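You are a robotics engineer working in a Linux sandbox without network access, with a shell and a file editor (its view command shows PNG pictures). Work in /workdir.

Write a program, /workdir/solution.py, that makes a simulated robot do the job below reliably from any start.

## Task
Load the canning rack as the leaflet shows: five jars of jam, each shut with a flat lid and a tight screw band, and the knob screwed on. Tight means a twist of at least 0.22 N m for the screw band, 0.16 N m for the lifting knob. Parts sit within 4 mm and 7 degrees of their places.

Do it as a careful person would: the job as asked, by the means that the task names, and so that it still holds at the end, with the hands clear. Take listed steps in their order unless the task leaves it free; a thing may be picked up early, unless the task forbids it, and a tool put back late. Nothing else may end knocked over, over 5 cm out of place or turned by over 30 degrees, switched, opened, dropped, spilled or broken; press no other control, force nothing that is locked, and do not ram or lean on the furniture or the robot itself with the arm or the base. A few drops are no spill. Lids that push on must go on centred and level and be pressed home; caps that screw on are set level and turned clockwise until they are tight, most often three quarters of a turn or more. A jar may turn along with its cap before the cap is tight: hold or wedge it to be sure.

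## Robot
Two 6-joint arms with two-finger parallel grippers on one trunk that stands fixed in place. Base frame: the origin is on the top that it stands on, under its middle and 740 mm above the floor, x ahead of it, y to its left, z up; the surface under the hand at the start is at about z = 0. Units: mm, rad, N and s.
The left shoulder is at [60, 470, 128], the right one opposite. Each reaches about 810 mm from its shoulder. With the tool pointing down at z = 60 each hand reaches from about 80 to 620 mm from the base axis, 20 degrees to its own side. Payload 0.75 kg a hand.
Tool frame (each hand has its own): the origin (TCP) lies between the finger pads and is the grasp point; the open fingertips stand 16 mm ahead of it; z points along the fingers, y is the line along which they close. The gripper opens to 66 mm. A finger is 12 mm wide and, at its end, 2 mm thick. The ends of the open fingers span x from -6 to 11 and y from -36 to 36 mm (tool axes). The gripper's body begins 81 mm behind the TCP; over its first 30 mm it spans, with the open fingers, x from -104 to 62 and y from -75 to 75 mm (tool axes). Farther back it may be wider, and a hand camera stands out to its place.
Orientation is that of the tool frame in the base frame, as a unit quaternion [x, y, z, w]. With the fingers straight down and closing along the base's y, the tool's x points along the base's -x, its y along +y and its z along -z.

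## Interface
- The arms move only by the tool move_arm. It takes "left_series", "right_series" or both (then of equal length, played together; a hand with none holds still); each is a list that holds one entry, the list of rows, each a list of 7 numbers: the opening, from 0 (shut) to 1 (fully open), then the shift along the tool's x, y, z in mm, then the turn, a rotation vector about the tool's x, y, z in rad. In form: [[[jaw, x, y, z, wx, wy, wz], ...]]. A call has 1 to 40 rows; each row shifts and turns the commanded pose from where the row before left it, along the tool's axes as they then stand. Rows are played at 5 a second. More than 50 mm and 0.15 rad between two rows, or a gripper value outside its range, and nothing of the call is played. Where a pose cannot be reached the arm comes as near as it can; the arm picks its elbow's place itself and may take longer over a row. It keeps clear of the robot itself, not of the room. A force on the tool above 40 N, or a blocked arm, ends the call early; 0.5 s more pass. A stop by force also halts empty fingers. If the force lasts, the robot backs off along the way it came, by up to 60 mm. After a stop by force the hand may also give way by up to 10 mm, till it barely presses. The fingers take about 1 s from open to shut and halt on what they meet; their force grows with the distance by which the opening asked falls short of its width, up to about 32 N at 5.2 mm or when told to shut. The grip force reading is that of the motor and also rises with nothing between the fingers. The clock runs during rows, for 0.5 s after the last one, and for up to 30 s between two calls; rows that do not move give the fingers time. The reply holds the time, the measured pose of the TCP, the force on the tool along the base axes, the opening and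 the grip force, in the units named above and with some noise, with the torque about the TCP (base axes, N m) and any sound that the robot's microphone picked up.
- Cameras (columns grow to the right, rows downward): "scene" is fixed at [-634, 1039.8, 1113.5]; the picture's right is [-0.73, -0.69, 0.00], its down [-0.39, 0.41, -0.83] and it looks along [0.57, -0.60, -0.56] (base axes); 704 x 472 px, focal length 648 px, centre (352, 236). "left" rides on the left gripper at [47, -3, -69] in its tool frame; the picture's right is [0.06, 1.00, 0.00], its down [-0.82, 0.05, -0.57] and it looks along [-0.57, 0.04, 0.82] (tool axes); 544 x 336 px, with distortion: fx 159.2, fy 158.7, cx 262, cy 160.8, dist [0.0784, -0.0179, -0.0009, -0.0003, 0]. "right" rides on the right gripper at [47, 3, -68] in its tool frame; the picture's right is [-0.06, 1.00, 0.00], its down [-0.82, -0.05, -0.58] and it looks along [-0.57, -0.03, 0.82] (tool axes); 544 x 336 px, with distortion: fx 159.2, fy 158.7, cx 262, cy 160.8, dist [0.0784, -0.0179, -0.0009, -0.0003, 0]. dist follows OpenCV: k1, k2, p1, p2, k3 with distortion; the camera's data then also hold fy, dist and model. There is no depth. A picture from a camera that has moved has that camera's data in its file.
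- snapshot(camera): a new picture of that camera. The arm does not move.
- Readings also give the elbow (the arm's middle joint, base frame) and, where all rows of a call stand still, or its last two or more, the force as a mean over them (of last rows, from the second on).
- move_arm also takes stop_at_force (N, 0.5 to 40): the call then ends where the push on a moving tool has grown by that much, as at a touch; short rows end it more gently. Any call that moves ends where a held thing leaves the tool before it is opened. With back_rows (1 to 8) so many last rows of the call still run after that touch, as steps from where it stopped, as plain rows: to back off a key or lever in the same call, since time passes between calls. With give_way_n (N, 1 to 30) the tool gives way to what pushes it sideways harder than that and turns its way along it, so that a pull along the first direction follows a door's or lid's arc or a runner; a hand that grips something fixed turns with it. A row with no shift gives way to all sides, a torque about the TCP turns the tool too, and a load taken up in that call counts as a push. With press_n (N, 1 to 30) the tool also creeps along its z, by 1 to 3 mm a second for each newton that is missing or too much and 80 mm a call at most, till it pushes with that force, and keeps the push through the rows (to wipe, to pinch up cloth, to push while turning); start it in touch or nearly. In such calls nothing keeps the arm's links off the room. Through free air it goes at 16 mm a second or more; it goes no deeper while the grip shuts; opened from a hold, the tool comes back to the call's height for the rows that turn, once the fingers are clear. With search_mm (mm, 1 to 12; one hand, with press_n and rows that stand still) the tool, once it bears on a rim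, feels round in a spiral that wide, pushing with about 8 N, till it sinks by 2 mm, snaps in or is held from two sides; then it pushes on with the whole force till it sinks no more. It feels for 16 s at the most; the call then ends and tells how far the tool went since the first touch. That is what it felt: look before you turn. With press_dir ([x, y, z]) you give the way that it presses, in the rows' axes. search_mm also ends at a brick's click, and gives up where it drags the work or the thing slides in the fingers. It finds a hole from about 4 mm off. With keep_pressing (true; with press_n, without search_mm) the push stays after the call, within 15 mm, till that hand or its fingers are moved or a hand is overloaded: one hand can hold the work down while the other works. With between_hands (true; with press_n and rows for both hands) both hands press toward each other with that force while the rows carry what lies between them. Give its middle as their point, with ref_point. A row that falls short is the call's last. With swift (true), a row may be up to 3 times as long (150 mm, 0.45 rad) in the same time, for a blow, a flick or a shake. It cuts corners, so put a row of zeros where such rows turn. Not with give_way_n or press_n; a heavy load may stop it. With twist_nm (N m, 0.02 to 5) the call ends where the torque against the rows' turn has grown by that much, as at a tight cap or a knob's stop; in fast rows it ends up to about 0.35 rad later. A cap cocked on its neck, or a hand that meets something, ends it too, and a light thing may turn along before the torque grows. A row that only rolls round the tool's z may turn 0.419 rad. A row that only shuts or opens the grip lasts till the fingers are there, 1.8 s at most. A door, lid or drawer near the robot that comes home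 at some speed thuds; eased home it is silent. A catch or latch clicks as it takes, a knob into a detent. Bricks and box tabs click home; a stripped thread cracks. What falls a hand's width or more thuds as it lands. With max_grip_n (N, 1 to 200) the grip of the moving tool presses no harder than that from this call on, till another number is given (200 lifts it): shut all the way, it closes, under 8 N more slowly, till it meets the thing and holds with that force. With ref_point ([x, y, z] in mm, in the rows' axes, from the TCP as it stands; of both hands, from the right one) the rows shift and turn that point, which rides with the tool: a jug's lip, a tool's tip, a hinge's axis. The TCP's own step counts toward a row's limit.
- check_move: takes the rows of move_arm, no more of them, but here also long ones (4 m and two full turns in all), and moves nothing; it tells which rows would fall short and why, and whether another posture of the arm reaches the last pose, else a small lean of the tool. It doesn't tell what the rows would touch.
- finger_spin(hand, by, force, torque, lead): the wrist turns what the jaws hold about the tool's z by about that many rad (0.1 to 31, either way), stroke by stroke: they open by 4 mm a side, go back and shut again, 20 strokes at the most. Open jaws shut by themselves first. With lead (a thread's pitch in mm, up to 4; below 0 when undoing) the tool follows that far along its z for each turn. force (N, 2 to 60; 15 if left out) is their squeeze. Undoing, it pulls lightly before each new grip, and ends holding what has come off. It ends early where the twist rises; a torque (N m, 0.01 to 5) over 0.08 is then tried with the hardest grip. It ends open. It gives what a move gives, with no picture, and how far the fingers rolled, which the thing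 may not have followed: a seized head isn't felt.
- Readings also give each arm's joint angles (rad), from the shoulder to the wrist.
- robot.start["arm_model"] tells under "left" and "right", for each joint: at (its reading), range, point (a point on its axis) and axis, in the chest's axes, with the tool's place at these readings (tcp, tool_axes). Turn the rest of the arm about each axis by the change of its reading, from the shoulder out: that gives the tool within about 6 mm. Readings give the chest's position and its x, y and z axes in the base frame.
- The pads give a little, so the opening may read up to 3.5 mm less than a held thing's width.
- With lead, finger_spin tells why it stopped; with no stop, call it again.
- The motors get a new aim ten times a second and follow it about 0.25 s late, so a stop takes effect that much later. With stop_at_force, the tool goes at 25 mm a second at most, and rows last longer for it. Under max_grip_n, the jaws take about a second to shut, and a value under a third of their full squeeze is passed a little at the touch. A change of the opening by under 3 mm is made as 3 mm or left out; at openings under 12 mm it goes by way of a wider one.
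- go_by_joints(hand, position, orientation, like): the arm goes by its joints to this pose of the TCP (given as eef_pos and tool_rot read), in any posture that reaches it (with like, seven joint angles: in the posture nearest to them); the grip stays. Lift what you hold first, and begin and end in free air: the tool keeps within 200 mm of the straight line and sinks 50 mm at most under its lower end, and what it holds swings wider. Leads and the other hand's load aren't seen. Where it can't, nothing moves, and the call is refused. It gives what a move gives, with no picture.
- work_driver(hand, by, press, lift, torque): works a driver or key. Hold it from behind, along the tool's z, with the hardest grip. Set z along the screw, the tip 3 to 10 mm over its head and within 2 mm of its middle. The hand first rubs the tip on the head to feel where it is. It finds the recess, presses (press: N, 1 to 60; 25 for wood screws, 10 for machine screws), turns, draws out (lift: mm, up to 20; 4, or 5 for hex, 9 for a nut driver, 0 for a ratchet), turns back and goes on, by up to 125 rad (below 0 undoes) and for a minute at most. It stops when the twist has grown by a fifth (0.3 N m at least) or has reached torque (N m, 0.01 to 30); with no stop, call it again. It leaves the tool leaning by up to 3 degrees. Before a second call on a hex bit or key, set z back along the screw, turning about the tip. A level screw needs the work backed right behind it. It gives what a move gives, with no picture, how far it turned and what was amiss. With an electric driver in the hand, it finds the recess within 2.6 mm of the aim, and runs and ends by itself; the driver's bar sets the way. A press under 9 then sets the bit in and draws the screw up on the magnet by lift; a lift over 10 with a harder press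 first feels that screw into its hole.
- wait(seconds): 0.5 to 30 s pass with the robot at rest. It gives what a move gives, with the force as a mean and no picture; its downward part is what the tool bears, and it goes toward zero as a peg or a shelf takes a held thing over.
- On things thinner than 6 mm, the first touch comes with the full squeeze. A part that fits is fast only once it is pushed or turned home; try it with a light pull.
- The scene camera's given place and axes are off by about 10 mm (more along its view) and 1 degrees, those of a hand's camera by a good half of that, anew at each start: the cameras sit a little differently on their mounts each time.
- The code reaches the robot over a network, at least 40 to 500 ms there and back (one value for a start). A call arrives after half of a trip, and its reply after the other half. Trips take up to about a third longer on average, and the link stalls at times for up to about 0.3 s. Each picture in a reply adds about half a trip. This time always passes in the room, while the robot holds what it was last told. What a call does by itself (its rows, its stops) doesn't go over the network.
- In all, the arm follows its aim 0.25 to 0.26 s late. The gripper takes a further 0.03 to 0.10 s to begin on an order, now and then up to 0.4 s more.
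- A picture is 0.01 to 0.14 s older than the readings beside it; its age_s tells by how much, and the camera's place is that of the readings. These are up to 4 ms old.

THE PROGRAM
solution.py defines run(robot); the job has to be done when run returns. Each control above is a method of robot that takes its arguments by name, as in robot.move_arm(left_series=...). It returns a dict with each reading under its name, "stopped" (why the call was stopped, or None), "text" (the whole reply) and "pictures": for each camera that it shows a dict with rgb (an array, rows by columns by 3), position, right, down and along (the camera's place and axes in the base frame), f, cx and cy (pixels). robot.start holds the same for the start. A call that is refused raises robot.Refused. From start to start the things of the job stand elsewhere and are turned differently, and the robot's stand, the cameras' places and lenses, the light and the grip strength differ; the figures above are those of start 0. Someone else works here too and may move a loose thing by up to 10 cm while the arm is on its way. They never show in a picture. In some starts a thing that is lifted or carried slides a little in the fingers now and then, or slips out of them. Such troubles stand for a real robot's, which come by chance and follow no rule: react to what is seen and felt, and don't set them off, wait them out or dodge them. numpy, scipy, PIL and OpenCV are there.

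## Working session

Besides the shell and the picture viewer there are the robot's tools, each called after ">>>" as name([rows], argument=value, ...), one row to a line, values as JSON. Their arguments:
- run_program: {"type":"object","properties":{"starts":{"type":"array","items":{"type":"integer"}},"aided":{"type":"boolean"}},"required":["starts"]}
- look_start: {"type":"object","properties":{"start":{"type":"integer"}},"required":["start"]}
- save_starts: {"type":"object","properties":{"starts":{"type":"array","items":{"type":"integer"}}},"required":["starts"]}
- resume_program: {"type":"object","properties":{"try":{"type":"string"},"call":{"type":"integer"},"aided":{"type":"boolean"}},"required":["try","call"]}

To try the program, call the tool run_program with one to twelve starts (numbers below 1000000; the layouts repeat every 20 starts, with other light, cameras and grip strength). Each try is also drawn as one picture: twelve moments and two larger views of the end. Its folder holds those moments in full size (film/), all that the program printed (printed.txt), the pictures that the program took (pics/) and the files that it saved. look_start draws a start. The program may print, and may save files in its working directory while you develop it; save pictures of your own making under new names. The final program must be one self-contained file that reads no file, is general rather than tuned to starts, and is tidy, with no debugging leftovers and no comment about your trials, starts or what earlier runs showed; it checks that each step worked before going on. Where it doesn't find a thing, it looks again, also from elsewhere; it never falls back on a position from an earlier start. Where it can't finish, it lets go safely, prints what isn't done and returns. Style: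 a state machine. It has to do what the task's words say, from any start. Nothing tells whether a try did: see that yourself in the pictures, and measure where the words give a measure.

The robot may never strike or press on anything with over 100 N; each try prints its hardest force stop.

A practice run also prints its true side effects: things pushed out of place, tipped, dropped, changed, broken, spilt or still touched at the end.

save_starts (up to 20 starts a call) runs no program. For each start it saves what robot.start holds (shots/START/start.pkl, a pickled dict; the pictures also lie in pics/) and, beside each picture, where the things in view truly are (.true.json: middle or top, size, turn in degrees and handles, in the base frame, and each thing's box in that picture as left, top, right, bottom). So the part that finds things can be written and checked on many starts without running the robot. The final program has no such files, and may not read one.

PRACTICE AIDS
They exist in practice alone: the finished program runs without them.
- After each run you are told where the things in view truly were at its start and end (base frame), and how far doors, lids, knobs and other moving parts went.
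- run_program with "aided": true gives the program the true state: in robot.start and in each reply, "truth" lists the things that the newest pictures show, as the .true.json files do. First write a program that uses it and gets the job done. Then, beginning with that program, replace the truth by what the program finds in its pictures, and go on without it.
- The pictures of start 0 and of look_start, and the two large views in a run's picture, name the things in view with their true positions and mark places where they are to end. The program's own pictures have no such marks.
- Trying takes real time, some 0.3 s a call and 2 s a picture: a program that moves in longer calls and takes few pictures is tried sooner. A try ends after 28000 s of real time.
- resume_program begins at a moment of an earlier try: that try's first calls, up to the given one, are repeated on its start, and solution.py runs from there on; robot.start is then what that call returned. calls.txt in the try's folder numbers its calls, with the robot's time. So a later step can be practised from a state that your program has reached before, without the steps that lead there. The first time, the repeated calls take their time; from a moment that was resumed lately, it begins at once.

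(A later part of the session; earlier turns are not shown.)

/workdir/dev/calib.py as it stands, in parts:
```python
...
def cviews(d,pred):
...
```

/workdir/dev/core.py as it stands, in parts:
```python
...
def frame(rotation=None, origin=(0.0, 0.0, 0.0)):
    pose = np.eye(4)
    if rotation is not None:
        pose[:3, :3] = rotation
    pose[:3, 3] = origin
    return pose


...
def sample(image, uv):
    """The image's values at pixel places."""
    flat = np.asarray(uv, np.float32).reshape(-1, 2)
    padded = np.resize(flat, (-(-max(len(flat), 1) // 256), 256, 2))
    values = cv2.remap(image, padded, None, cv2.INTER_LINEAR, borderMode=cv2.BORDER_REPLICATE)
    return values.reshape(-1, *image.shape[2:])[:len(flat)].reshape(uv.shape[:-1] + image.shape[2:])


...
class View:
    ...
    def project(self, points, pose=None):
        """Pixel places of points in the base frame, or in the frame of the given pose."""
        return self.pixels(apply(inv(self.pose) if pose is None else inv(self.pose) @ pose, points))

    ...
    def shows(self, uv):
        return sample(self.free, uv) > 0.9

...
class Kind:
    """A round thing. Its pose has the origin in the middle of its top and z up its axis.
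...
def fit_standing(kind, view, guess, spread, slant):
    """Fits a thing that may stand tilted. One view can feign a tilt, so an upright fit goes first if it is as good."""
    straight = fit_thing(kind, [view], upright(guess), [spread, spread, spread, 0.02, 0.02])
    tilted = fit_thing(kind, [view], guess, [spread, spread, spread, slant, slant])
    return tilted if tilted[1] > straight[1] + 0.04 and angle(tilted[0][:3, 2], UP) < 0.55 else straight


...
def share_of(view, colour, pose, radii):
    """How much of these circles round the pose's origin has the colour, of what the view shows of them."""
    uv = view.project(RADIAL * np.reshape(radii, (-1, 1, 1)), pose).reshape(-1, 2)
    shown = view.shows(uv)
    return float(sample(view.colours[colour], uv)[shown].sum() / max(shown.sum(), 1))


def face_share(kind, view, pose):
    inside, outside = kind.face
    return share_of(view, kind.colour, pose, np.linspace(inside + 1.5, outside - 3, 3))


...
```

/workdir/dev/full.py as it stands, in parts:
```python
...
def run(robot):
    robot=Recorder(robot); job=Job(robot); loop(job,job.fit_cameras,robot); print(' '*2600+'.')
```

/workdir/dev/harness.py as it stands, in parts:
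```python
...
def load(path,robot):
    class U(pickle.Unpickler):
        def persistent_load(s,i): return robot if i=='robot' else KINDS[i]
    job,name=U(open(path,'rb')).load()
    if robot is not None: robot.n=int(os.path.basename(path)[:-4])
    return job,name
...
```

```bash
cd /workdir; cat dev/p1_base.py dev/p2_arm.py; cat dev/harness.py dev/full.py dev/res.py dev/drop.py
```

```text
from collections import Counter, namedtuple
from copy import copy
from functools import cached_property
from itertools import product

import cv2
import numpy as np
from scipy import ndimage
from scipy.optimize import least_squares
from scipy.spatial import cKDTree
from scipy.spatial.transform import Rotation

# ---------------------------------------------------------------- geometry (mm, rad)

UP = np.array([0.0, 0.0, 1.0])


def unit(v):
    v = np.asarray(v, float)
    return v / (np.linalg.norm(v, axis=-1, keepdims=True) + 1e-12)


def rot(v):
    """The rotation matrix of a rotation vector."""
    return cv2.Rodrigues(np.asarray(v, float).reshape(3, 1))[0]


def rotvec(m):
    return Rotation.from_matrix(m).as_rotvec()


def frame(rotation=None, origin=(0.0, 0.0, 0.0)):
    pose = np.eye(4)
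    if rotation is not None:
        pose[:3, :3] = rotation
    pose[:3, 3] = origin
    return pose


def inv(pose):
    return frame(pose[:3, :3].T, -pose[:3, :3].T @ pose[:3, 3])


def apply(pose, points):
    return np.asarray(points, float) @ pose[:3, :3].T + pose[:3, 3]


def shifted(pose, by):
    return frame(pose[:3, :3], pose[:3, 3] + by)


def raised(pose, by):
    return shifted(pose, UP * by)


def nudged(pose, x):
    """The pose shifted by x[:3] and turned about its own origin by x[3:], in the outer axes."""
    return frame(rot(x[3:]) @ pose[:3, :3], pose[:3, 3] + x[:3])


def difference(pose, other):
    """The x for which nudged(other, x) is pose."""
    return np.r_[pose[:3, 3] - other[:3, 3], rotvec(pose[:3, :3] @ other[:3, :3].T)]


def swing(a, b):
    """The shortest rotation that takes direction a to direction b."""
    a, b = unit(a), unit(b)
    axis = np.cross(a, b)
    return rot(unit(axis) * np.arctan2(np.linalg.norm(axis), a @ b))


def angle(a, b):
    return float(np.arccos(np.clip(unit(a) @ unit(b), -1, 1)))


def apart(a, b):
    """The level distance between two poses."""
    return float(np.linalg.norm(a[:2, 3] - b[:2, 3]))


def upright(pose):
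    return frame(swing(pose[:3, 2], UP) @ pose[:3, :3], pose[:3, 3])


def wrap(a):
    return (a + np.pi) % (2 * np.pi) - np.pi


def heading_of(v):
    return float(np.arctan2(v[1], v[0]))


def level(a):
    """The level unit vector of a heading."""
    return np.array([np.cos(a), np.sin(a), 0.0])


def hand_axes(heading, lean=0.0):
    """Tool axes with the fingers down, the camera facing the heading and the fingers leant toward it."""
    return rot(UP * heading) @ rot([0, -lean, 0]) @ np.diag([-1.0, 1.0, -1.0])


def reaching(axes, point, place):
    """The tool's pose with these axes that has its own point at the place."""
    return frame(axes, place - axes @ point)


class Trouble(Exception):
    """A step did not work."""

# ---------------------------------------------------------------- the arms

JOINTS = [0, 1, 3, 4, 5, 6]
FULL_OPENING = 66.0
WEIGHTS = np.array([1, 1, 1, 200, 200, 200.0])
TRUST = np.array([0.004, 0.004, 0.004, 0.55, 0.55, 0.55])  # of the tool's readings, against those of the joints
STIFFNESS = np.array([43, 265, 227, 10.4, 37, 10.4])  # of the joints, N m per rad
FINE = [1, 3, 4]  # the shoulder, and the two joints that swing the fingers
ELBOW_ROOM = 45.0  # how far out beside its shoulder an elbow may go; there may be a wall


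class Arm:
    """One arm. Poses are true ones: the joint readings plus offsets that the pictures give."""

    def __init__(self, robot, side):
        self.robot, self.side = robot, side
        model = robot.start["arm_model"][side]
        chest = np.array(robot.start["chest position"])
        self.rest = np.array(model["at"])[JOINTS]
        self.limits = np.array(model["range"])[JOINTS]
        self.pivots = np.array(model["point"])[JOINTS] + chest
        self.axes = unit(np.array(model["axis"])[JOINTS])
        self.tool = frame(rot(rotvec(np.array(model["tool_axes"]).T)), np.array(model["tcp"]) + chest)
        self.shoulder = self.pivots[1]
        self.roll_sign = np.sign(self.axes[5] @ self.tool[:3, 2])
        self.offsets = np.zeros(6)
        self.jaw = 1.0
        self.read(robot.start)
        self.aim = self.q + self.lag(self.q).mean(0)

    # ---- kinematics

    def forward(self, q):
        """The tool's pose and Jacobian at these joint angles."""
        turn, shift = np.eye(3), np.zeros(3)
        axes, pivots = np.empty((6, 3)), np.empty((6, 3))
        for j in range(6):
            axes[j], pivots[j] = turn @ self.axes[j], turn @ self.pivots[j] + shift
            turn = turn @ rot(self.axes[j] * (q[j] - self.rest[j]))
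            shift = pivots[j] - turn @ self.pivots[j]
        pose = frame(turn, shift) @ self.tool
        return pose, np.vstack([np.cross(axes, pose[:3, 3] - pivots).T, axes.T])

    def solve(self, pose, q):
        """The joint angles near q that give the pose, or None."""
        q = np.array(q, float)
        for _ in range(30):
            now, jacobian = self.forward(q)
            error = difference(pose, now) * WEIGHTS
            if np.linalg.norm(error) < 0.01:
                return q
            jacobian = jacobian * WEIGHTS[:, None]
            step = np.linalg.solve(jacobian.T @ jacobian + 4 * np.eye(6), jacobian.T @ error)
            q += step * min(1.0, 0.4 / (np.abs(step).max() + 1e-9))
        return None

    def wrist(self, pose):
        """The wrist's place, from the shoulder."""
        return pose[:3, 3] - 200 * pose[:3, 2] - self.shoulder

    def elbow_out(self, q):
        """How far the elbow stands out beside the shoulder, where it leans back."""
        waist = rot(self.axes[0] * (q[0] - self.rest[0]))
        elbow = waist @ rot(self.axes[1] * (q[1] - self.rest[1])) @ (self.pivots[2] - self.shoulder)
        return elbow[1] * np.sign(self.shoulder[1]) if elbow[:2] @ (waist @ self.wrist(self.tool))[:2] < 0 else 0.0

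    def allows(self, q, margin):
        return q is not None and bool((np.abs(q - self.offsets - self.limits.mean(1)) < np.ptp(self.limits, axis=1) / 2 - margin).all())

    def posture(self, pose, bend=1):
        """The elbow-up joint angles for a pose, with the wrist bent down (1) or up (-1); None if out of easy reach."""
        wrist = self.wrist(pose)
        if np.linalg.norm(wrist) > 590 or np.hypot(*wrist[:2]) < 135:
            return None
        q = self.rest * [0, 1, 1, 0, 1, 0]
        q[0] = self.axes[0, 2] * wrap(heading_of(wrist) - heading_of(self.wrist(self.forward(q)[0])))
        q = self.solve(frame(hand_axes(heading_of(wrist)), self.shoulder + wrist - 200 * UP), q)
        if q is None or self.elbow_out(q) > ELBOW_ROOM:
            return None
        hanging, jacobian = self.forward(q)
        forearm = jacobian[3:, 3]
        was, now = unit(np.cross(forearm, hanging[:3, 2])), bend * unit(np.cross(forearm, pose[:3, 2]))
        q[3] += np.arctan2(np.cross(was, now) @ forearm, was @ now)
        q[4] = bend * angle(forearm, pose[:3, 2])
        q[5] = wrap(q[5] + self.roll_sign * difference(pose, self.forward(q)[0])[3:] @ pose[:3, 2])
        q = self.solve(pose, q)
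        return q if self.allows(q, 0.08) else None

    def inched(self, q, point, place):
        """The joint angles that take a point of the tool to the place by the fine joints alone."""
        q = np.array(q)
        for _ in range(4):
            pose, jacobian = self.forward(q)
            slopes = jacobian[:3] + np.cross(jacobian[3:].T, pose[:3, :3] @ point).T
            q[FINE] += np.linalg.solve(slopes[:, FINE], place - apply(pose, point))
        return q

    def lag(self, q):
        """How far each joint's aim lies from the joint while it moves up (row 0) or down (row 1)."""
        far = np.hypot(*self.wrist(self.forward(q)[0])[:2]) - 238
        return 1e-3 * np.array([[2.3, -0.7 - 0.018 * far, -1.0, 3.3, 4.3, 2.5],
                                [-2.3, -14.0 - 0.081 * far, -16.0, -3.3, -3.5, -2.5]])

    # ---- readings

    def read(self, reply):
        self.reply = reply
        q = np.array(reply[self.side + "_joint angles"])[JOINTS]
        told = frame(Rotation.from_quat(reply[self.side + "_tool_rot"]).as_matrix(), reply[self.side + "_eef_pos"])
        pose, jacobian = self.forward(q)
        weighted = jacobian.T * TRUST ** 2
        self.q = q + np.linalg.solve(weighted @ jacobian + np.eye(6), weighted @ difference(told, pose))
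        self.width = float(reply[self.side + "_width"])
        self.twist = float(-told[:3, 2] @ reply[self.side + "_moment"])

    @property
    def pose(self):
        return self.forward(self.q + self.offsets)[0]

    # ---- rows

    def still(self, count):
        return [[self.jaw, 0, 0, 0, 0, 0, 0]] * count

    def steer(self, aim):
        """The rows that take the joints' aim there."""
        start, rows = self.forward(self.aim)[0], []
        gap = difference(self.forward(aim)[0], start)
        count = int(max(1, np.ceil(np.linalg.norm(gap[:3]) / 49), np.ceil(np.linalg.norm(gap[3:]) / 0.148)))
        for i in range(count):
            leg = inv(nudged(start, gap * i / count)) @ nudged(start, gap * (i + 1) / count)
            rows.append([self.jaw, *leg[:3, 3], *rotvec(leg[:3, :3])])
        self.aim = aim
        return rows

    def roll(self, by, step=0.4):
        """The rows that turn the last joint alone, clockwise for the hand."""
        count = int(max(1, np.ceil(abs(by) / step)))
        self.aim = self.aim + [0, 0, 0, 0, 0, self.roll_sign * by]
        return [[self.jaw, 0, 0, 0, 0, 0, by / count]] * count

    def bear(self, weight):
        """The rows that make the tool, where it stands, press down with this force; 0 eases it."""
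        yields = -self.forward(self.q + self.offsets)[1][2] * weight / 1000 / STIFFNESS
        up, down = self.lag(self.q)
        return self.steer(self.q + yields + (up + down) / 2 + np.clip(yields / 0.004, -1, 1) * (up - down) / 2)

    def play(self, rows, **options):
        """Plays the rows; tells whether the arm went all the way."""
        for first in range(0, len(rows), 40):
            series = [[[float(v) for v in row] for row in rows[first:first + 40]]]
            self.read(self.robot.move_arm(**{self.side + "_series": series}, **options))
            stopped = self.reply["stopped"] or "out of reach" in self.reply["text"]
            if stopped:
                break
        if stopped or np.abs(self.aim - self.q).max() > 0.13:
            up, down = self.q + self.lag(self.q)
            self.aim = np.clip(self.q, down, up)
            return False
        return True

    def set_jaw(self, width, **options):
        self.jaw = float(np.clip(width / FULL_OPENING, 0, 1))
        self.play(self.still(3), **options)

    # ---- moves

    def track(self, poses, step):
        """Joint readings, one set a row, along straight lines through the poses."""
        q, here, track = self.q + self.offsets, self.pose, []
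        room = max(ELBOW_ROOM + 6, self.elbow_out(q) + 1)
        for pose, stride in zip(poses, np.broadcast_to(step, len(poses))):
            gap = difference(pose, here)
            count = int(max(1, np.ceil(np.linalg.norm(gap[:3]) / stride), np.ceil(np.linalg.norm(gap[3:]) / 0.12)))
            for i in range(1, count + 1):
                q = self.solve(nudged(here, gap * i / count), q)
                if not self.allows(q, 0) or self.elbow_out(q) > room:
                    raise Trouble(f"the {self.side} arm can't reach {np.round(pose[:3, 3])}")
                track.append(q - self.offsets)
            here = pose
        return track

    def follow(self, track, free=True, settle=2):
        """Through these joint readings, aiming each joint ahead by its sag and friction.

        In free air, what the joints then lag by corrects the aim, and a move that ends early is trouble.
        """
        rows, start, q, way = [], self.q, self.q, np.zeros(6)
        for goal in track:
            moves = np.abs(goal - q) > 5e-4
            way, q = np.where(moves, np.sign(goal - q), way), np.where(moves, goal, q)
            up, down = q + self.lag(q)
            rows += self.steer(np.where(way > 0, up, np.where(way < 0, down, np.clip(self.aim, down, up))))
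        if not self.play(rows + self.still(settle)) and free:
            raise Trouble(f"the {self.side} arm stopped on its way: {self.reply['stopped'] or 'it fell short'}")
        if free and settle:
            up, down = self.q + self.lag(self.q)
            slid = (way != 0) & ((np.abs(self.q - start) > 8e-4) | ((q - self.q) * way > 0))
            self.aim = np.where(slid, self.aim + 0.85 * (np.where(way > 0, up, down) - self.aim), self.aim)

    def move(self, *poses, step=30.0, free=True, settle=2):
        """Along straight lines through the poses."""
        self.follow(self.track(poses, step), free, settle)

    def inch(self, point, place, free=True):
        """Takes a point of the tool a short way down to the place. No big joint turns round, so friction spoils little."""
        start = apply(self.pose, point)
        shares = np.linspace(0, 1, int(np.linalg.norm(place - start) / 5) + 2)[1:]
        self.follow([self.inched(self.q + self.offsets, point, start + t * (place - start)) - self.offsets for t in shares], free)

    def way_to(self, pose, count):
        """So many poses on the way to a far one, by an even change of the joints."""
        start, goal = self.q + self.offsets, self.posture(pose)
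        if goal is None:
            raise Trouble(f"the {self.side} arm can't reach {np.round(pose[:3, 3])}")
        return [self.forward(start + (goal - start) * t)[0] for t in np.linspace(0, 1, count + 1)[1:]]

    def swing_to(self, q):
        """By the joints to another posture, in free air."""
        if q is None:
            raise Trouble(f"the {self.side} arm has no posture for its next place")
        aim = q - self.offsets + self.lag(q).mean(0)
        pose = self.forward(aim)[0]
        self.read(self.robot.go_by_joints(hand=self.side, position=pose[:3, 3].tolist(), like=np.insert(aim, 2, 0).tolist(),
                                          orientation=Rotation.from_matrix(pose[:3, :3]).as_quat().tolist()))
        self.aim = aim
        if np.abs(aim - self.q).max() > 0.13:
            self.aim = self.q
            raise Trouble(f"the {self.side} arm didn't get into its posture")

    def settle_at(self, pose, within=0.7, step=15.0):
        """Moves to the pose and takes out what is left of the error."""
        for _ in range(3):
            self.move(pose, step=step)
            if np.linalg.norm(difference(pose, self.pose) * [1, 1, 0.6, 60, 60, 30]) < within:
                break
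"""dev only: runs a Job with checkpoints; resumes from a checkpoint"""
import sys,pickle,traceback,time,os,json; sys.path.insert(0,'/workdir/dev')
import core
from core import *
from rec import Recorder
np.set_printoptions(precision=2,suppress=True,linewidth=200)
KINDS={k.name:k for k in (JAR,LID,BAND,KNOB)}
class P(pickle.Pickler):
    def persistent_id(s,o):
        if isinstance(o,Recorder): return 'robot'
        if isinstance(o,Kind): return o.name
def save(job,state,robot):
    os.makedirs('ck',exist_ok=True); P(open('ck/%03d.pkl'%robot.n,'wb')).dump((job,state.__name__ if state else None))
def load(path,robot):
    class U(pickle.Unpickler):
        def persistent_load(s,i): return robot if i=='robot' else KINDS[i]
    job,name=U(open(path,'rb')).load()
    if robot is not None: robot.n=int(os.path.basename(path)[:-4])
    return job,name
def loop(job,state,robot,stop=None):
    try:
        while state:
            save(job,state,robot); print('[%d] %s'%(robot.n,state.__name__),job.kind.name if job.kind else '',job.slots.index(job.slot) if job.slot in job.slots else '','t=%.0f'%max(h.reply['time'] for h in job.hands.values()),flush=True)
            if stop and stop(job,state): break
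            robot.tag=state.__name__
            state=job.step(state)
        save(job,state,robot); print('[%d] end'%robot.n,[s.stage for s in job.slots],job.post.stage)
    except Exception: traceback.print_exc(file=sys.stdout)
    finally: robot.save()
import sys; sys.path.insert(0,'/workdir/dev')
from exp import *
def run(robot):
    robot=Recorder(robot); job=Job(robot); loop(job,job.fit_cameras,robot); print(' '*2600+'.')
import sys,os; sys.path.insert(0,'/workdir/dev')
from exp import *
CK='/workdir/runs/029_start182/ck/199.pkl'
def run(robot):
    robot=Recorder(robot); job,name=load(CK,robot)
    for s in job.slots+[job.post]: s.shifts,s.borne=0,0.0
    job.hand=job.left
    offs=[(0,-5),(7,3),(-6,6),(3,9),None]; real=Job.set_down; done=set()
    def set_down(self,hand,seat,heading,entry,beyond):
        if hand.kind is LID and robot.tag=='place' and id(self.slot) not in done:
            done.add(id(self.slot)); o=offs.pop(0)
            if o is None:
                seat=frame(origin=[315,-130,12]); hand.fly(hand.above(self.setting(hand,seat,heading),CLEAR),CLEAR); hand.move(hand.above(hand.pose,70)); hand.let_go(); hand.rise(CLEAR); self.fall=hand.pose[:3,3]
                raise Trouble('dropped')
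            real(self,hand,shifted(seat,[*o,2]),heading,entry,beyond); return np.array([0,0,2.])
        return real(self,hand,seat,heading,entry,beyond)
    Job.set_down=set_down
    loop(job,getattr(job,name),robot,stop=lambda j,s:s.__name__=='run_down'); print(' '*2600+'.')
"""dev only: run in which things are let go mid-carry, to practise the recovery"""
import sys,os; sys.path.insert(0,'/workdir/dev')
from exp import *
WHICH=(JAR,); STOP=('sight_rims',)
def run(robot):
    robot=Recorder(robot); job=Job(robot)
    rng=np.random.default_rng(int(os.getcwd().split('start')[-1])); done=set(); follow=Arm.follow
    def leaky(self,track,free=True,settle=2):
        key=(job.kind and job.kind.name,id(job.slot))
        if robot.tag=='place' and self.kind in WHICH and key not in done and len(track)>=6 and apart(self.pose,job.rack)>110:
            done.add(key); k=int(rng.integers(2,int(.85*len(track))+1)); play=Arm.play
            def p(s,rows,**o):
                Arm.play=play
                rows=[list(r) for r in rows[:-2]]; rows[-1][0]=1.0; rows+=[[1.0,0,0,0,0,0,0]]*2
                play(s,rows); play(s,[[1.0,0,0,0,0,0,0]]*2); return False
            name=self.kind.name; Arm.play=p
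            try: follow(self,track[:k],free,settle)
            except Trouble: pass
            at=self.pose[:3,3]; self.rise(170); self.look(); near=[t for t in robot.truth if name in t['name'] and 'board' not in t['name']]
            print('DROP',name,k,len(track),at,[(t['centre'],t['tilt']) for t in near])
            raise Trouble('dropped')
        return follow(self,track,free,settle)
    Arm.follow=leaky
    loop(job,job.fit_cameras,robot,stop=lambda j,s:s.__name__ in STOP); print(' '*2600+'.')
```

```bash
cd /workdir; sed -n 1,130p dev/p3_view.py; cat /tmp/q.py; cat dev/upset.py; cat dev/head.txt
```

```text
# ---------------------------------------------------------------- pictures

# A finger's outline in the tool frame, with y counted from the inner face: far edge, tip, near edge.
FINGER = np.array([[[-2.28, 0, 15.85], [-26.96, 6.89, -52.07]],
                   [[-2.28, 0, 15.85], [7.48, 0, 15.87]],
                   [[7.48, 1.78, 15.87], [17.83, 24.64, -35.95]]])
WOOD_HUES = np.array([0.23, -0.31])


def blur(image, sigma):
    return cv2.GaussianBlur(image, (0, 0), sigma)


def sample(image, uv):
    """The image's values at pixel places."""
    flat = np.asarray(uv, np.float32).reshape(-1, 2)
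    padded = np.resize(flat, (-(-max(len(flat), 1) // 256), 256, 2))
    values = cv2.remap(image, padded, None, cv2.INTER_LINEAR, borderMode=cv2.BORDER_REPLICATE)
    return values.reshape(-1, *image.shape[2:])[:len(flat)].reshape(uv.shape[:-1] + image.shape[2:])


def fit(residual, x, spread, scale=0.5, rounds=4):
    """Robust Gauss-Newton for residuals in pixels; x is drawn toward 0 with the given spread."""
    x, spread = np.array(x, float), np.asarray(spread, float)
    for _ in range(rounds):
        r = residual(x)
        slopes = np.stack([(residual(x + e * 1e-3) - r) * 1e3 for e in np.diag(spread)], 1)
        weighted = slopes.T / (scale ** 2 + r ** 2)
        x -= spread * np.linalg.solve(weighted @ slopes + np.eye(len(x)), weighted @ r + x / spread)
    return x


def steepest(profiles, steps, reach):
    """Where each profile (sampled every half pixel) rises most within reach, and by how much."""
    rise = profiles[:, 4:] - profiles[:, :-4]
    places = steps[2:-2]
    best = np.where(np.abs(places) <= reach, rise * (1 - 0.3 * (places / reach) ** 2), -np.inf).argmax(1)
    near = np.clip(best[:, None] + np.arange(-3, 4), 0, len(places) - 1)
    weights = np.maximum(np.take_along_axis(rise, near, 1), 0) ** 3 + 1e-12
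    return (weights * places[near]).sum(1) / weights.sum(1), rise[np.arange(len(rise)), best]


def across(uv, normals, reach):
    """Pixel places along each normal, and their distances."""
    steps = np.arange(-np.ceil(reach) - 2.5, np.ceil(reach) + 2.6, 0.5)
    return uv[:, None] + steps[:, None] * normals[:, None], steps


def camera_pose(picture):
    axes = np.array([picture["right"], picture["down"], picture["along"]]).T
    return frame(rot(rotvec(axes)), picture["position"])


class View:
    """A picture of a hand's camera, with the tool's pose and the camera's place on the tool."""

    def __init__(self, picture, tool, mount, width, cast=(0.0, 0.0)):
        self.rgb = blur(picture["rgb"].astype(np.float32), 0.5)
        self.grey = self.rgb.mean(2)
        self.size = np.array(self.grey.shape[::-1])
        self.focal = np.array([picture["f"], picture.get("fy", picture["f"])])
        self.centre = np.array([picture["cx"], picture["cy"]]) - 0.5
        self.dist = picture.get("dist", np.zeros(5))
        self.tool, self.mount, self.width, self.cast = tool, mount, width, cast
        self.free = self.beside_fingers()

    @property
    def pose(self):
        return self.tool @ self.mount

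    @property
    def eye(self):
        return self.pose[:3, 3]

    @cached_property
    def hues(self):
        """How much redder and how much bluer than green each pixel is, less the camera's cast."""
        red, green, blue = np.log(blur(self.rgb, 0.7) + 3).transpose(2, 0, 1)
        return red - green - self.cast[0], blue - green - self.cast[1]

    def wood_cast(self):
        """The camera's cast, from the hues of the wooden top."""
        wood = np.dstack(self.hues)[self.colours["wood"] * self.free > 0.9]
        return self.cast + np.median(wood, 0) - WOOD_HUES if len(wood) > 2000 else self.cast

    @cached_property
    def colours(self):
        """For each colour of the job, 1 at the pixels that have it."""
        red, blue = self.hues
        wood = (red > 0.0) & (red < 0.6) & (blue < -0.14) & (red + blue > -0.25)
        teal = (red < -0.13) & (red + blue < -0.1) & (blue > -0.16)
        light = self.grey / np.percentile(self.grey[self.free > 0], 40)
        jam = (red > 0.3) & (red + blue > 0.27)
        masks = {"jam": jam, "glossy jam": jam | ((light > 1.2) & (red > 0.15) & (red + blue > 0.09)),
                 "steel": (red + blue > -0.07) & (red < 0.22) & (blue > -0.14) & (self.grey > 50),
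                 "gold": (blue < -0.16) & (red + blue < -0.16),
                 "black": (light < 0.58) & (red + blue > -0.1) & (red < 0.3),
                 "wood": wood, "table": wood | teal}
        return {name: blur(mask.astype(np.float32), 0.7) for name, mask in masks.items()}

    def pixels(self, local):
        """Pixel places of points in the camera's frame."""
        k1, k2, p1, p2 = self.dist[:4]
        depth = np.maximum(local[..., 2], 1.0)
        x, y = local[..., 0] / depth, local[..., 1] / depth
        r2 = np.minimum(x * x + y * y, 3.6)
        gain = 1 + r2 * (k1 + r2 * k2)
        return np.stack([x * gain + 2 * p1 * x * y + p2 * (r2 + 2 * x * x),
                         y * gain + p1 * (r2 + 2 * y * y) + 2 * p2 * x * y], -1) * self.focal + self.centre

    def project(self, points, pose=None):
        """Pixel places of points in the base frame, or in the frame of the given pose."""
        return self.pixels(apply(inv(self.pose) if pose is None else inv(self.pose) @ pose, points))

    def rays(self, uv):
        local = np.concatenate([(uv - self.centre) / self.focal, np.ones(uv.shape[:-1] + (1,))], -1)
        for _ in range(8):
            local[..., :2] += 0.9 * (uv - self.pixels(local)) / self.focal
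        return unit(local @ self.pose[:3, :3].T)

    def on_plane(self, uv, height, pose=np.eye(4)):
        """Where the pixels' rays meet the plane at this height, in the frame of the pose."""
        eye, rays = apply(inv(pose), self.eye), self.rays(uv) @ pose[:3, :3]
        return eye + rays * ((height - eye[2]) / np.minimum(rays[..., 2:], -1e-3))

    def beside_fingers(self):
        """1 for the pixels that show neither the fingers nor the picture's border."""
        free = np.zeros(self.grey.shape, np.uint8)
        free[3:-3, 3:-3] = 1
import sys; sys.path.insert(0,'/workdir/dev')
from exp import *
from calib import cviews
SEAL=Kind("lid",50,2.5,9,0.15,"jam",(20,27),[(25.05,0,-1,0,1),(25.1,-1.5,1,0,1),(21.2,0,1,1,1)])
CUP=Kind("band",57,15,21,0.15,"gold",(21,28),[(28.2,-0.3,-1,0,1),(26.2,0,1,1,1),(20.5,-14.5,-1,1,1),(20.5,-14.5,1,1,1),(28.6,-15,1,0,1)])
UPK={'flat lid':(LID,SEAL),'screw band':(BAND,CUP)}
def both(name,v,c):
    A,B=UPK[name]; g=frame(origin=c+[0,0,7 if A is BAND else 0]); out=[]
    for k in (A,B):
        p,q=fit_standing(k,v,g,4,.15); p,q=fit_standing(k,v,p,2.5,.07); out.append((p,q,share_of(v,'jam',p,[22.5,23.5]),face_share(k,v,p)))
    return out
V=pickle.load(open('/workdir/dev/upviews.pkl','rb'))
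for v in V:
    for name,c,t in v.ups:
        d=np.linalg.norm(c-v.eye)
        if d<215 and c[2]<25 and v.shows(v.project(c+25*RADIAL)).mean()>.85 and (v.eye[2]-c[2])/d>.7:
            v.rgb=v.rgb.astype(np.float32); v.grey=v.rgb.mean(2)
            (a,qa,ja,fa),(b,qb,jb,fb)=both(name,v,c)
            print(v.run[-3:],v.n,v.tag[:4],name[-4:],'d%d z%d t%d'%(d,c[2],t),'| up q%.2f z%.1f jam%.2f f%.2f'%(qa,a[2,3],ja,fa),'| down q%.2f z%.1f t%d jam%.2f f%.2f'%(qb,b[2,3],np.degrees(angle(b[:3,2],UP)),jb,fb))
            v.rgb=v.rgb.astype(np.float16); v.grey=None; v.__dict__.pop('colours',0); v.__dict__.pop('hues',0)
"""dev: collects calibrated views that show upturned lids and bands, with their true places"""
from calib import *
import re,ast
out=[]
for d in ('025_start137','025_start138','025_start141','025_start142'):
    job,V=cviews(d,lambda k,r:k['n']>200)
    for v in V:
        T=v.truth or []; rack=[t for t in T if 'rack' in t['name']]
        ups=[t for t in T if t['name'] in('flat lid','screw band') and t['tilt']>150]
        if ups:
            v.ups=[(t['name'],np.array(t['centre']),t['tilt']) for t in ups]; v.rack=job.rack; del v.raw; v.rgb=v.rgb.astype(np.float16); v.grey=None; out.append(v)
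    print(d,len(V),len(out),flush=True)
for d,a,b,c in (('034_start204',246,262,(335,5,3)),('037_start217',380,420,(218,64,9))):
    job,V=cviews(d,lambda k,r:a<=k['n']<=b)
    for v in V: v.ups=[('flat lid',np.array(c,float),180)]; v.rack=job.rack; del v.raw; v.rgb=v.rgb.astype(np.float16); v.grey=None; out.append(v)
keep=[v for v in out if any(np.linalg.norm(u[1]-v.eye)<330 and v.shows(v.project(u[1][None]))[0] for u in v.ups)]
print(len(keep)); pickle.dump(keep,open('upviews.pkl','wb'))
"""Loads the canning rack: five jars, a flat lid and a tight screw band on each, and the lifting knob.

The hand cameras first give their own places on the hands and the errors of the joint readings. The right
hand then carries the empty rack to where both arms reach it. Each thing is found, measured from close by,
taken, measured again in the fingers, set in and checked by a picture. One hand holds each jar while the
other twists its band tight. Job is the state machine; a step that did not work is undone and tried anew.
"""
```

```bash
cd /workdir; cat dev/calib.py dev/exp.py dev/ed.py; sed -n 1,40p dev/rec.py; grep -n "PLATE_RADIUS.*=" dev/p3_view.py; ls runs | tail -30; timeout 500 python3 /tmp/q.py | cut -c1-150 | grep band | head -50
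```

```text
"""dev: replays the first states of a run without checkpoints, to get its calibration; gives calibrated views"""
from exp import *
from rec import read_log
import io,contextlib
class Replayer:
    Refused=RuntimeError
    def __init__(s,log): s.log=log; s.start=log[0][2]; s.i=0
    def __getattr__(s,name):
        def g(**k):
            s.i+=1; assert s.log[s.i][0]==name,(s.i,name,s.log[s.i][0]); return s.log[s.i][2]
        return g
def cal(d):
    p='/workdir/runs/'+d+'/cal.pkl'
    if not os.path.exists(p):
        import glob
        cks=sorted(glob.glob('/workdir/runs/'+d+'/ck/*.pkl'),key=lambda f:int(f.split('/')[-1][:-4]))
        if cks: job,_=load(cks[-1],None)
        else:
            job=Job(Replayer(read_log('/workdir/runs/'+d))); s=job.fit_cameras
            with contextlib.redirect_stdout(io.StringIO()):
                while s!=job.plan: s=job.step(s)
        pickle.dump(({k:(h.offsets,h.mount,getattr(h,'cast',np.zeros(2))) for k,h in job.hands.items()},job.rack),open(p,'wb'))
    return pickle.load(open(p,'rb'))
def cviews(d,pred):
    c,rack=cal(d); log=read_log('/workdir/runs/'+d); job=Job(Replayer(log)); job.rack=rack; out=[]
    for k,h in job.hands.items(): h.offsets,h.mount,h.cast=c[k]
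    for name,k,r in log[1:]:
        if name=='snapshot':
            if pred(k,r):
                h=job.hands[k['camera']]; v=View(r['pictures'][h.side],h.pose,h.mount,h.width,h.cast); v.raw=r['pictures'][h.side]['rgb']; v.n=k['n']; v.tag=k['tag']; v.truth=r.get('truth'); v.side=h.side; v.run=d; out.append(v)
        elif 'time' in r:
            for h in job.hands.values(): h.read(r)
    return job,out
from harness import *
def tr(robot,near):
    s=''; y={}
    for t in sorted(robot.truth or [],key=lambda t:t['name']):
        m=np.array(t['centre'])
        if (np.linalg.norm(m[:2]-near[:2])<25 or 'rack' in t['name']) and 'lid' not in t['name']: s+=' %s %s y%d t%d'%(t['name'][-4:],m.astype(int),t['yaw'],t['tilt']); y[t['name'][-3:]]=t['yaw']
    return s+(' rel %d'%((y['jar']-y['and'])%360) if 'jar' in y and 'and' in y else '')
def end(robot):
    robot.save(); print('\n'*3+' '*2000)
def sub(p,*pairs):
    p='/workdir/dev/'+p; s=open(p).read()
    for a,b in pairs:
        assert s.count(a)==1,(p,a,s.count(a))
        s=s.replace(a,b)
    open(p,'w').write(s)
import pickle, zlib, numpy as np
class Recorder:
    """wraps the robot; logs calls to rec.stream, one pickle each"""
    def __init__(s,robot,keep_truth=True):
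        s._r=robot; s.start=robot.start; s.Refused=robot.Refused; s.tag=None; s.truth=robot.start.get('truth'); s.n=0
        s.f=open('rec.stream','wb'); pickle.dump(('start',{},robot.start),s.f)
    def __getattr__(s,name):
        f=getattr(s._r,name)
        def g(**k):
            r=f(**k); s.n+=1; pickle.dump((name,dict(k,tag=s.tag,n=s.n),r),s.f); s.f.flush()
            for l in r.get('text','').splitlines():
                if not l.startswith(('left','right','chest','time','taken','stops so far','hardest press')): print('    NOTE',s.n,l[:150])
            if r.get('truth') is not None: s.truth=r['truth']
            return r
        return g
    def save(s): s.f.flush()
def read_log(d):
    import os
    if os.path.exists(d+'/rec.pkl'): return pickle.load(open(d+'/rec.pkl','rb'))
    out=[]
    with open(d+'/rec.stream','rb') as f:
        while True:
            try: out.append(pickle.load(f))
            except (EOFError,pickle.UnpicklingError): return out
def shots(path):
    """[(tag, side, picture, last move reply, truth)]"""
    log=pickle.load(open(path,'rb')); last=log[0][2]; out=[]
    for n,k,r in log[1:]:
        if n=='snapshot': out.append((k['tag'],k['camera'],r['pictures'][k['camera']],last,r.get('truth')))
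        elif 'time' in r: last=r
    return log[0][2],out
206:PLATE_RADIUS, PLATE_TOP, HOLE_PITCH = 101.0, 6.0, 12.0
033_start188
033_start191
033_start194
033_start207
034_start200
034_start201
034_start202
034_start203
034_start204
034_start205
034_start206
034_start209
034_start210
034_start213
034_start214
034_start216
035_start209
036_start209
037_start217
037_start218
037_start219
037_start220
037_start221
037_start222
037_start223
037_start225
037_start228
037_start231
037_start232
037_start235
138 571 pick band d119 z21 t169 | up q0.46 z22.5 jam0.00 f0.95 | down q0.74 z27.1 t10 jam0.02 f0.76
138 589 pick band d142 z21 t169 | up q0.78 z29.2 jam0.00 f0.99 | down q0.87 z27.3 t13 jam0.01 f0.83
138 601 find band d207 z21 t169 | up q0.83 z27.6 jam0.00 f0.94 | down q0.82 z28.7 t12 jam0.00 f0.90
138 605 find band d198 z21 t169 | up q0.72 z26.1 jam0.00 f0.98 | down q0.77 z27.6 t1 jam0.00 f0.95
138 607 pick band d124 z21 t169 | up q0.69 z25.0 jam0.00 f0.96 | down q0.82 z27.1 t9 jam0.00 f0.96
141 562 find band d199 z16 t180 | up q0.98 z22.3 jam0.00 f1.00 | down q0.98 z24.8 t0 jam0.00 f1.00
141 564 find band d199 z16 t180 | up q0.88 z22.5 jam0.00 f0.99 | down q0.82 z23.9 t4 jam0.00 f0.99
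141 566 find band d210 z16 t180 | up q0.80 z21.7 jam0.00 f1.00 | down q0.87 z20.8 t0 jam0.00 f0.91
141 568 find band d205 z16 t180 | up q0.81 z22.7 jam0.00 f1.00 | down q0.79 z24.5 t1 jam0.00 f1.00
141 570 find band d207 z16 t180 | up q0.97 z21.2 jam0.00 f1.00 | down q0.89 z24.8 t4 jam0.00 f1.00
141 572 pick band d129 z16 t180 | up q0.77 z19.1 jam0.00 f1.00 | down q0.74 z22.2 t0 jam0.00 f0.87
141 649 find band d206 z16 t180 | up q0.92 z22.8 jam0.00 f1.00 | down q0.88 z24.6 t5 jam0.00 f1.00
141 651 pick band d130 z16 t180 | up q0.76 z20.3 jam0.00 f1.00 | down q0.66 z21.7 t0 jam0.00 f0.90
141 653 pick band d131 z16 t180 | up q0.81 z19.3 jam0.00 f1.00 | down q0.73 z22.0 t1 jam0.00 f0.88
141 666 plac band d194 z16 t180 | up q0.97 z21.5 jam0.00 f1.00 | down q0.99 z23.9 t0 jam0.00 f1.00
141 670 find band d208 z16 t180 | up q0.99 z19.8 jam0.00 f0.99 | down q0.95 z20.5 t0 jam0.00 f0.91
141 670 find band d201 z16 t180 | up q0.93 z22.0 jam0.00 f0.99 | down q0.85 z23.3 t1 jam0.00 f0.98
141 672 find band d206 z16 t180 | up q0.82 z21.0 jam0.00 f0.99 | down q0.99 z22.4 t14 jam0.00 f0.80
141 678 find band d208 z16 t180 | up q0.97 z22.9 jam0.00 f1.00 | down q1.00 z26.7 t5 jam0.00 f1.00
141 680 pick band d130 z16 t180 | up q0.70 z21.4 jam0.00 f1.00 | down q0.78 z24.2 t12 jam0.00 f0.77
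141 682 pick band d131 z16 t180 | up q0.73 z21.1 jam0.00 f1.00 | down q0.77 z23.6 t1 jam0.00 f0.86
141 764 find band d205 z16 t180 | up q0.93 z23.0 jam0.00 f1.00 | down q0.90 z23.9 t11 jam0.00 f0.78
141 766 pick band d129 z16 t180 | up q0.76 z21.3 jam0.00 f0.99 | down q0.89 z22.7 t2 jam0.00 f0.98
141 768 pick band d127 z16 t180 | up q0.66 z21.6 jam0.00 f0.99 | down q0.79 z22.7 t8 jam0.00 f0.81
141 770 pick band d127 z16 t180 | up q0.76 z22.1 jam0.00 f0.86 | down q0.87 z22.5 t1 jam0.00 f0.84
141 783 plac band d200 z15 t177 | up q0.85 z20.0 jam0.00 f1.00 | down q0.75 z19.4 t1 jam0.00 f0.98
141 787 find band d203 z15 t177 | up q0.73 z22.1 jam0.00 f1.00 | down q0.88 z21.1 t2 jam0.00 f1.00
141 789 pick band d127 z15 t177 | up q0.49 z21.4 jam0.00 f0.92 | down q0.81 z22.2 t2 jam0.00 f0.70
142 483 plac band d190 z14 t166 | up q0.68 z20.1 jam0.00 f0.92 | down q0.89 z22.1 t20 jam0.00 f0.94
142 487 find band d212 z14 t166 | up q0.75 z20.7 jam0.00 f0.90 | down q0.81 z22.0 t1 jam0.00 f0.72
142 489 pick band d129 z14 t166 | up q0.52 z21.7 jam0.00 f0.98 | down q0.69 z22.4 t16 jam0.00 f0.97
142 518 find band d212 z14 t166 | up q0.71 z22.2 jam0.00 f0.88 | down q0.71 z23.3 t1 jam0.00 f0.69
142 566 plac band d210 z14 t166 | up q0.39 z19.4 jam0.00 f0.68 | down q0.57 z22.7 t18 jam0.03 f0.70
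142 580 pick band d129 z15 t165 | up q0.60 z21.2 jam0.00 f0.99 | down q0.83 z23.6 t13 jam0.00 f0.85
142 582 pick band d126 z15 t165 | up q0.67 z21.9 jam0.00 f0.83 | down q0.74 z21.9 t15 jam0.00 f0.84
```

```bash
cd /workdir; cat > /tmp/r.py <<'E'
import sys; sys.path.insert(0,'/workdir/dev')
from exp import *
from calib import cviews
import glob
out=[]
V=pickle.load(open('/workdir/dev/upviews.pkl','rb'))
for v in V:
    for name,c,t in v.ups:
        d=np.linalg.norm(c-v.eye)
        if d<150 and c[2]<25 and v.shows(v.project(c+25*RADIAL)).mean()>.8 and (v.eye[2]-c[2])/d>.7:
            v.__dict__.pop('colours',0); v.__dict__.pop('hues',0)
            out.append((name[-4:].strip(),True,v,frame(origin=c+[0,0,7 if 'band' in name else 0])))
del V
print(len(out))
for d in ['037_start%d'%s for s in (218,219,220,221,222,223,225,228,231,235)]+['034_start%d'%s for s in (200,201,202,203,205,206)]:
    picks={}
    for f in glob.glob('/workdir/runs/'+d+'/ck/*.pkl'):
        job,name=load(f,None)
        if name=='pick' and job.kind in(LID,BAND): picks[int(f.split('/')[-1][:-4])+2]=(job.kind.name,job.thing)
    job,V=cviews(d,lambda k,r:k['n'] in picks and k['tag']=='pick')
    for v in V:
        del v.raw; v.rgb=v.rgb.astype(np.float16); v.grey=None; v.truth=None; out.append((picks[v.n][0],False,v,picks[v.n][1]))
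    print(d,len(picks),len(V),flush=True)
pickle.dump(out,open('/workdir/dev/pickviews.pkl','wb'))
E
timeout 560 python3 /tmp/r.py | tr '\n' ';'
cat > /tmp/s.py <<'E'
import sys; sys.path.insert(0,'/workdir/dev')
from exp import *
D=pickle.load(open('/workdir/dev/pickviews.pkl','rb'))
rows=[]
for name,up in (('band',False),('band',True),('lid',True)):
    S=[d for d in D if d[0]==name and d[1]==up]; S=S[::max(1,len(S)//5)][:5]; row=[]
    for _,_,v,g in S:
        u=v.project(g[:3,3][None])[0]; row.append(cv2.resize(cv2.getRectSubPix(v.rgb.astype(np.float32),(110,110),(float(u[0]),float(u[1]))),None,fx=2.4,fy=2.4,interpolation=cv2.INTER_CUBIC))
    row+=[row[0]*0]*(5-len(row)); rows.append(np.hstack(row))
cv2.imwrite('/workdir/v/a.png',np.vstack(rows).clip(0,255).astype(np.uint8)[...,::-1])
E
python3 /tmp/s.py
```

```text
33;037_start218 10 10;037_start219 11 11;037_start220 10 10;037_start221 10 10;037_start222 13 13;037_start223 10 10;037_start225 10 10;037_start228 11 11;037_start231 10 10;037_start235 10 10;034_start200 10 10;034_start201 10 10;034_start202 11 11;034_start203 10 10;034_start205 10 10;034_start206 10 10;
```

View /workdir/v/a.png

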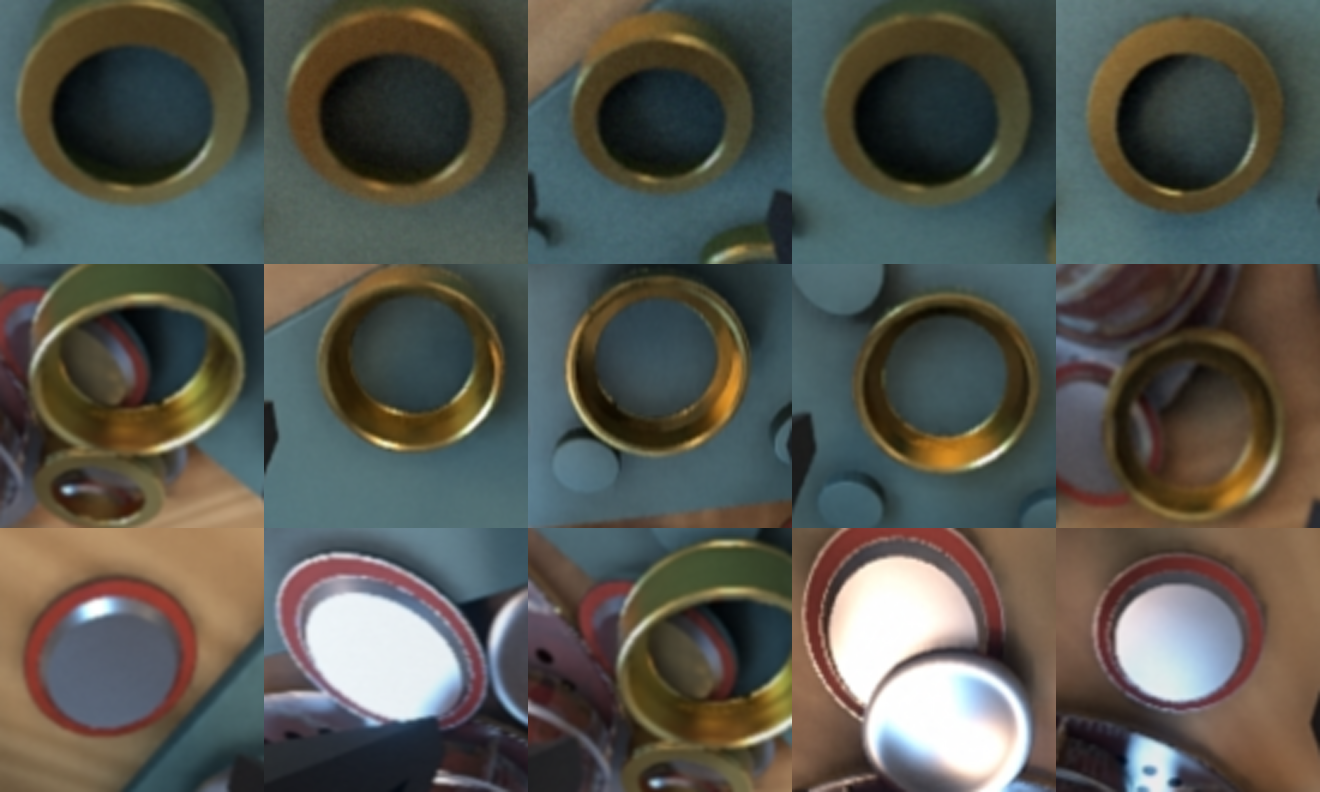

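```bash
cd /workdir; cat > /tmp/s.py <<'E'
import sys; sys.path.insert(0,'/workdir/dev')
from exp import *
D=pickle.load(open('/workdir/dev/pickviews.pkl','rb'))
SEAL=Kind("lid",50,2.5,9,0.15,"jam",(20,27),[(25.05,0,-1,0,1),(25.1,-1.5,1,0,1),(21.2,0,1,1,1)])
CUP=Kind("band",57,15,21,0.15,"gold",(21,28),[(28.2,-0.3,-1,0,1),(26.2,0,1,1,1),(20.5,-14.5,-1,1,1),(20.5,-14.5,1,1,1),(28.6,-15,1,0,1)])
def uneven(v,p):
    uv=v.project(RADIAL*np.reshape([22.5,24,25.5],(-1,1,1)),p).reshape(-1,2); g=np.log(sample(v.grey,uv[v.shows(uv)])+5)
    return np.subtract(*np.percentile(g,[85,15]))
R={}
for name,up,v,g in D:
    v.rgb=v.rgb.astype(np.float32); v.grey=v.rgb.mean(2)
    A,B=(LID,SEAL) if name=='lid' else (BAND,CUP)
    a,qa=fit_standing(A,v,g,2.5,.07); b,qb=fit_standing(B,v,g,2.5,.07)
    R.setdefault((name,up),[]).append((qa,qb,uneven(v,a),uneven(v,b),face_share(B,v,b),share_of(v,'steel',b,[5,10,15]),v.n,int(v.run[-3:])))
    v.rgb=v.grey=None; v.__dict__.pop('colours',0); v.__dict__.pop('hues',0)
for k,r in R.items():
    r=np.array(r); print(k,len(r))
    if k[1]: print(r)
    else: print(np.percentile(r[:,:6],[0,5,50,95,100],axis=0)); print(r[np.argsort(r[:,0])[:3]])
E
python3 /tmp/s.py
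```

```text
Traceback (most recent call last):
  File "/tmp/s.py", line 11, in <module>
    v.rgb=v.rgb.astype(np.float32); v.grey=v.rgb.mean(2)
          ^^^^^^^^^^^^
AttributeError: 'NoneType' object has no attribute 'astype'
```

```bash
cd /workdir; sed -i 's/v.rgb=v.grey=None;/v.rgb=v.rgb.astype(np.float16); v.grey=None;/' /tmp/s.py; python3 /tmp/s.py
```

```text
('lid', True) 18
[[  0.63   0.78   0.42   0.26   0.92   1.   381.   137.  ]
 [  0.61   0.82   0.42   0.3    0.86   1.   383.   137.  ]
 [  0.33   0.6    0.51   0.43   0.61   1.   417.   137.  ]
 [  0.71   0.92   0.87   0.49   0.61   0.97 371.   138.  ]
 [  0.47   0.5    1.07   1.16   0.52   0.48 548.   138.  ]
 [  0.35   0.39   0.68   0.66   0.43   0.39 557.   138.  ]
 [  0.45   0.52   0.66   0.55   0.52   0.05 571.   138.  ]
 [  0.36   0.7    1.17   0.55   0.73   0.71 581.   138.  ]
 [  0.63   0.64   0.85   0.85   0.3    0.24 607.   138.  ]
 [  0.32   0.65   1.14   1.23   0.54   0.99 272.   141.  ]
 [  0.51   0.91   0.92   0.77   0.77   1.   281.   141.  ]
 [  0.65   0.9    0.43   0.46   0.72   1.   330.   141.  ]
 [  0.64   0.81   0.48   0.54   0.71   0.88 367.   141.  ]
 [  0.7    0.82   0.36   0.4    0.86   1.   369.   141.  ]
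 [  0.69   0.93   0.41   0.46   0.92   0.99 371.   141.  ]
 [  0.71   0.99   0.29   0.25   0.96   1.   381.   141.  ]
 [  0.48   0.72   0.81   0.74   0.73   0.7  489.   142.  ]
 [  0.63   0.83   0.91   0.71   0.75   1.   257.   204.  ]]
('band', True) 15
[[  0.4    0.76   0.8    0.96   0.76   0.03 571.   138.  ]
 [  0.78   0.85   0.91   0.98   0.81   0.32 589.   138.  ]
 [  0.6    0.71   0.74   0.89   0.96   0.3  607.   138.  ]
 [  0.8    0.74   0.93   0.93   0.87   0.   572.   141.  ]
 [  0.74   0.68   0.92   0.92   0.9    0.   651.   141.  ]
 [  0.74   0.7    0.95   0.97   0.87   0.   653.   141.  ]
 [  0.6    0.74   1.18   1.17   0.77   0.   680.   141.  ]
 [  0.74   0.77   1.24   1.01   0.85   0.   682.   141.  ]
 [  0.75   0.87   1.33   1.39   0.98   0.   766.   141.  ]
 [  0.67   0.68   1.21   1.28   0.92   0.   768.   141.  ]
 [  0.76   0.87   0.78   0.83   0.85   0.   770.   141.  ]
 [  0.53   0.81   0.81   0.75   0.7    0.25 789.   141.  ]
 [  0.5    0.54   0.86   0.83   0.88   0.08 489.   142.  ]
 [  0.48   0.55   0.87   0.72   0.97   0.   580.   142.  ]
 [  0.59   0.72   0.93   0.97   0.84   0.   582.   142.  ]]
('lid', False) 80
[[0.72 0.55 0.27 0.26 0.   0.88]
 [0.78 0.57 0.31 0.3  0.   0.95]
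 [0.91 0.68 0.48 0.5  0.   1.  ]
 [1.   0.82 0.78 0.78 0.   1.  ]
 [1.   0.86 0.98 0.98 0.   1.  ]]
[[  0.72   0.56   0.38   0.36   0.     1.   218.   231.  ]
 [  0.74   0.57   0.47   0.5    0.     1.   284.   203.  ]
 [  0.76   0.55   0.47   0.43   0.     1.   204.   218.  ]]
('band', False) 86
[[0.04 0.04 0.11 0.11 0.   0.  ]
 [0.77 0.63 0.19 0.19 1.   0.  ]
 [0.93 0.83 0.32 0.32 1.   0.  ]
 [1.   0.95 0.58 0.59 1.   0.  ]
 [1.   1.   1.04 1.04 1.   0.  ]]
[[  0.04   0.08   1.04   1.04   0.16   0.   478.   219.  ]
 [  0.07   0.04   0.21   0.2    0.     0.   364.   202.  ]
 [  0.17   0.16   0.75   0.77   0.44   0.   335.   228.  ]]
```

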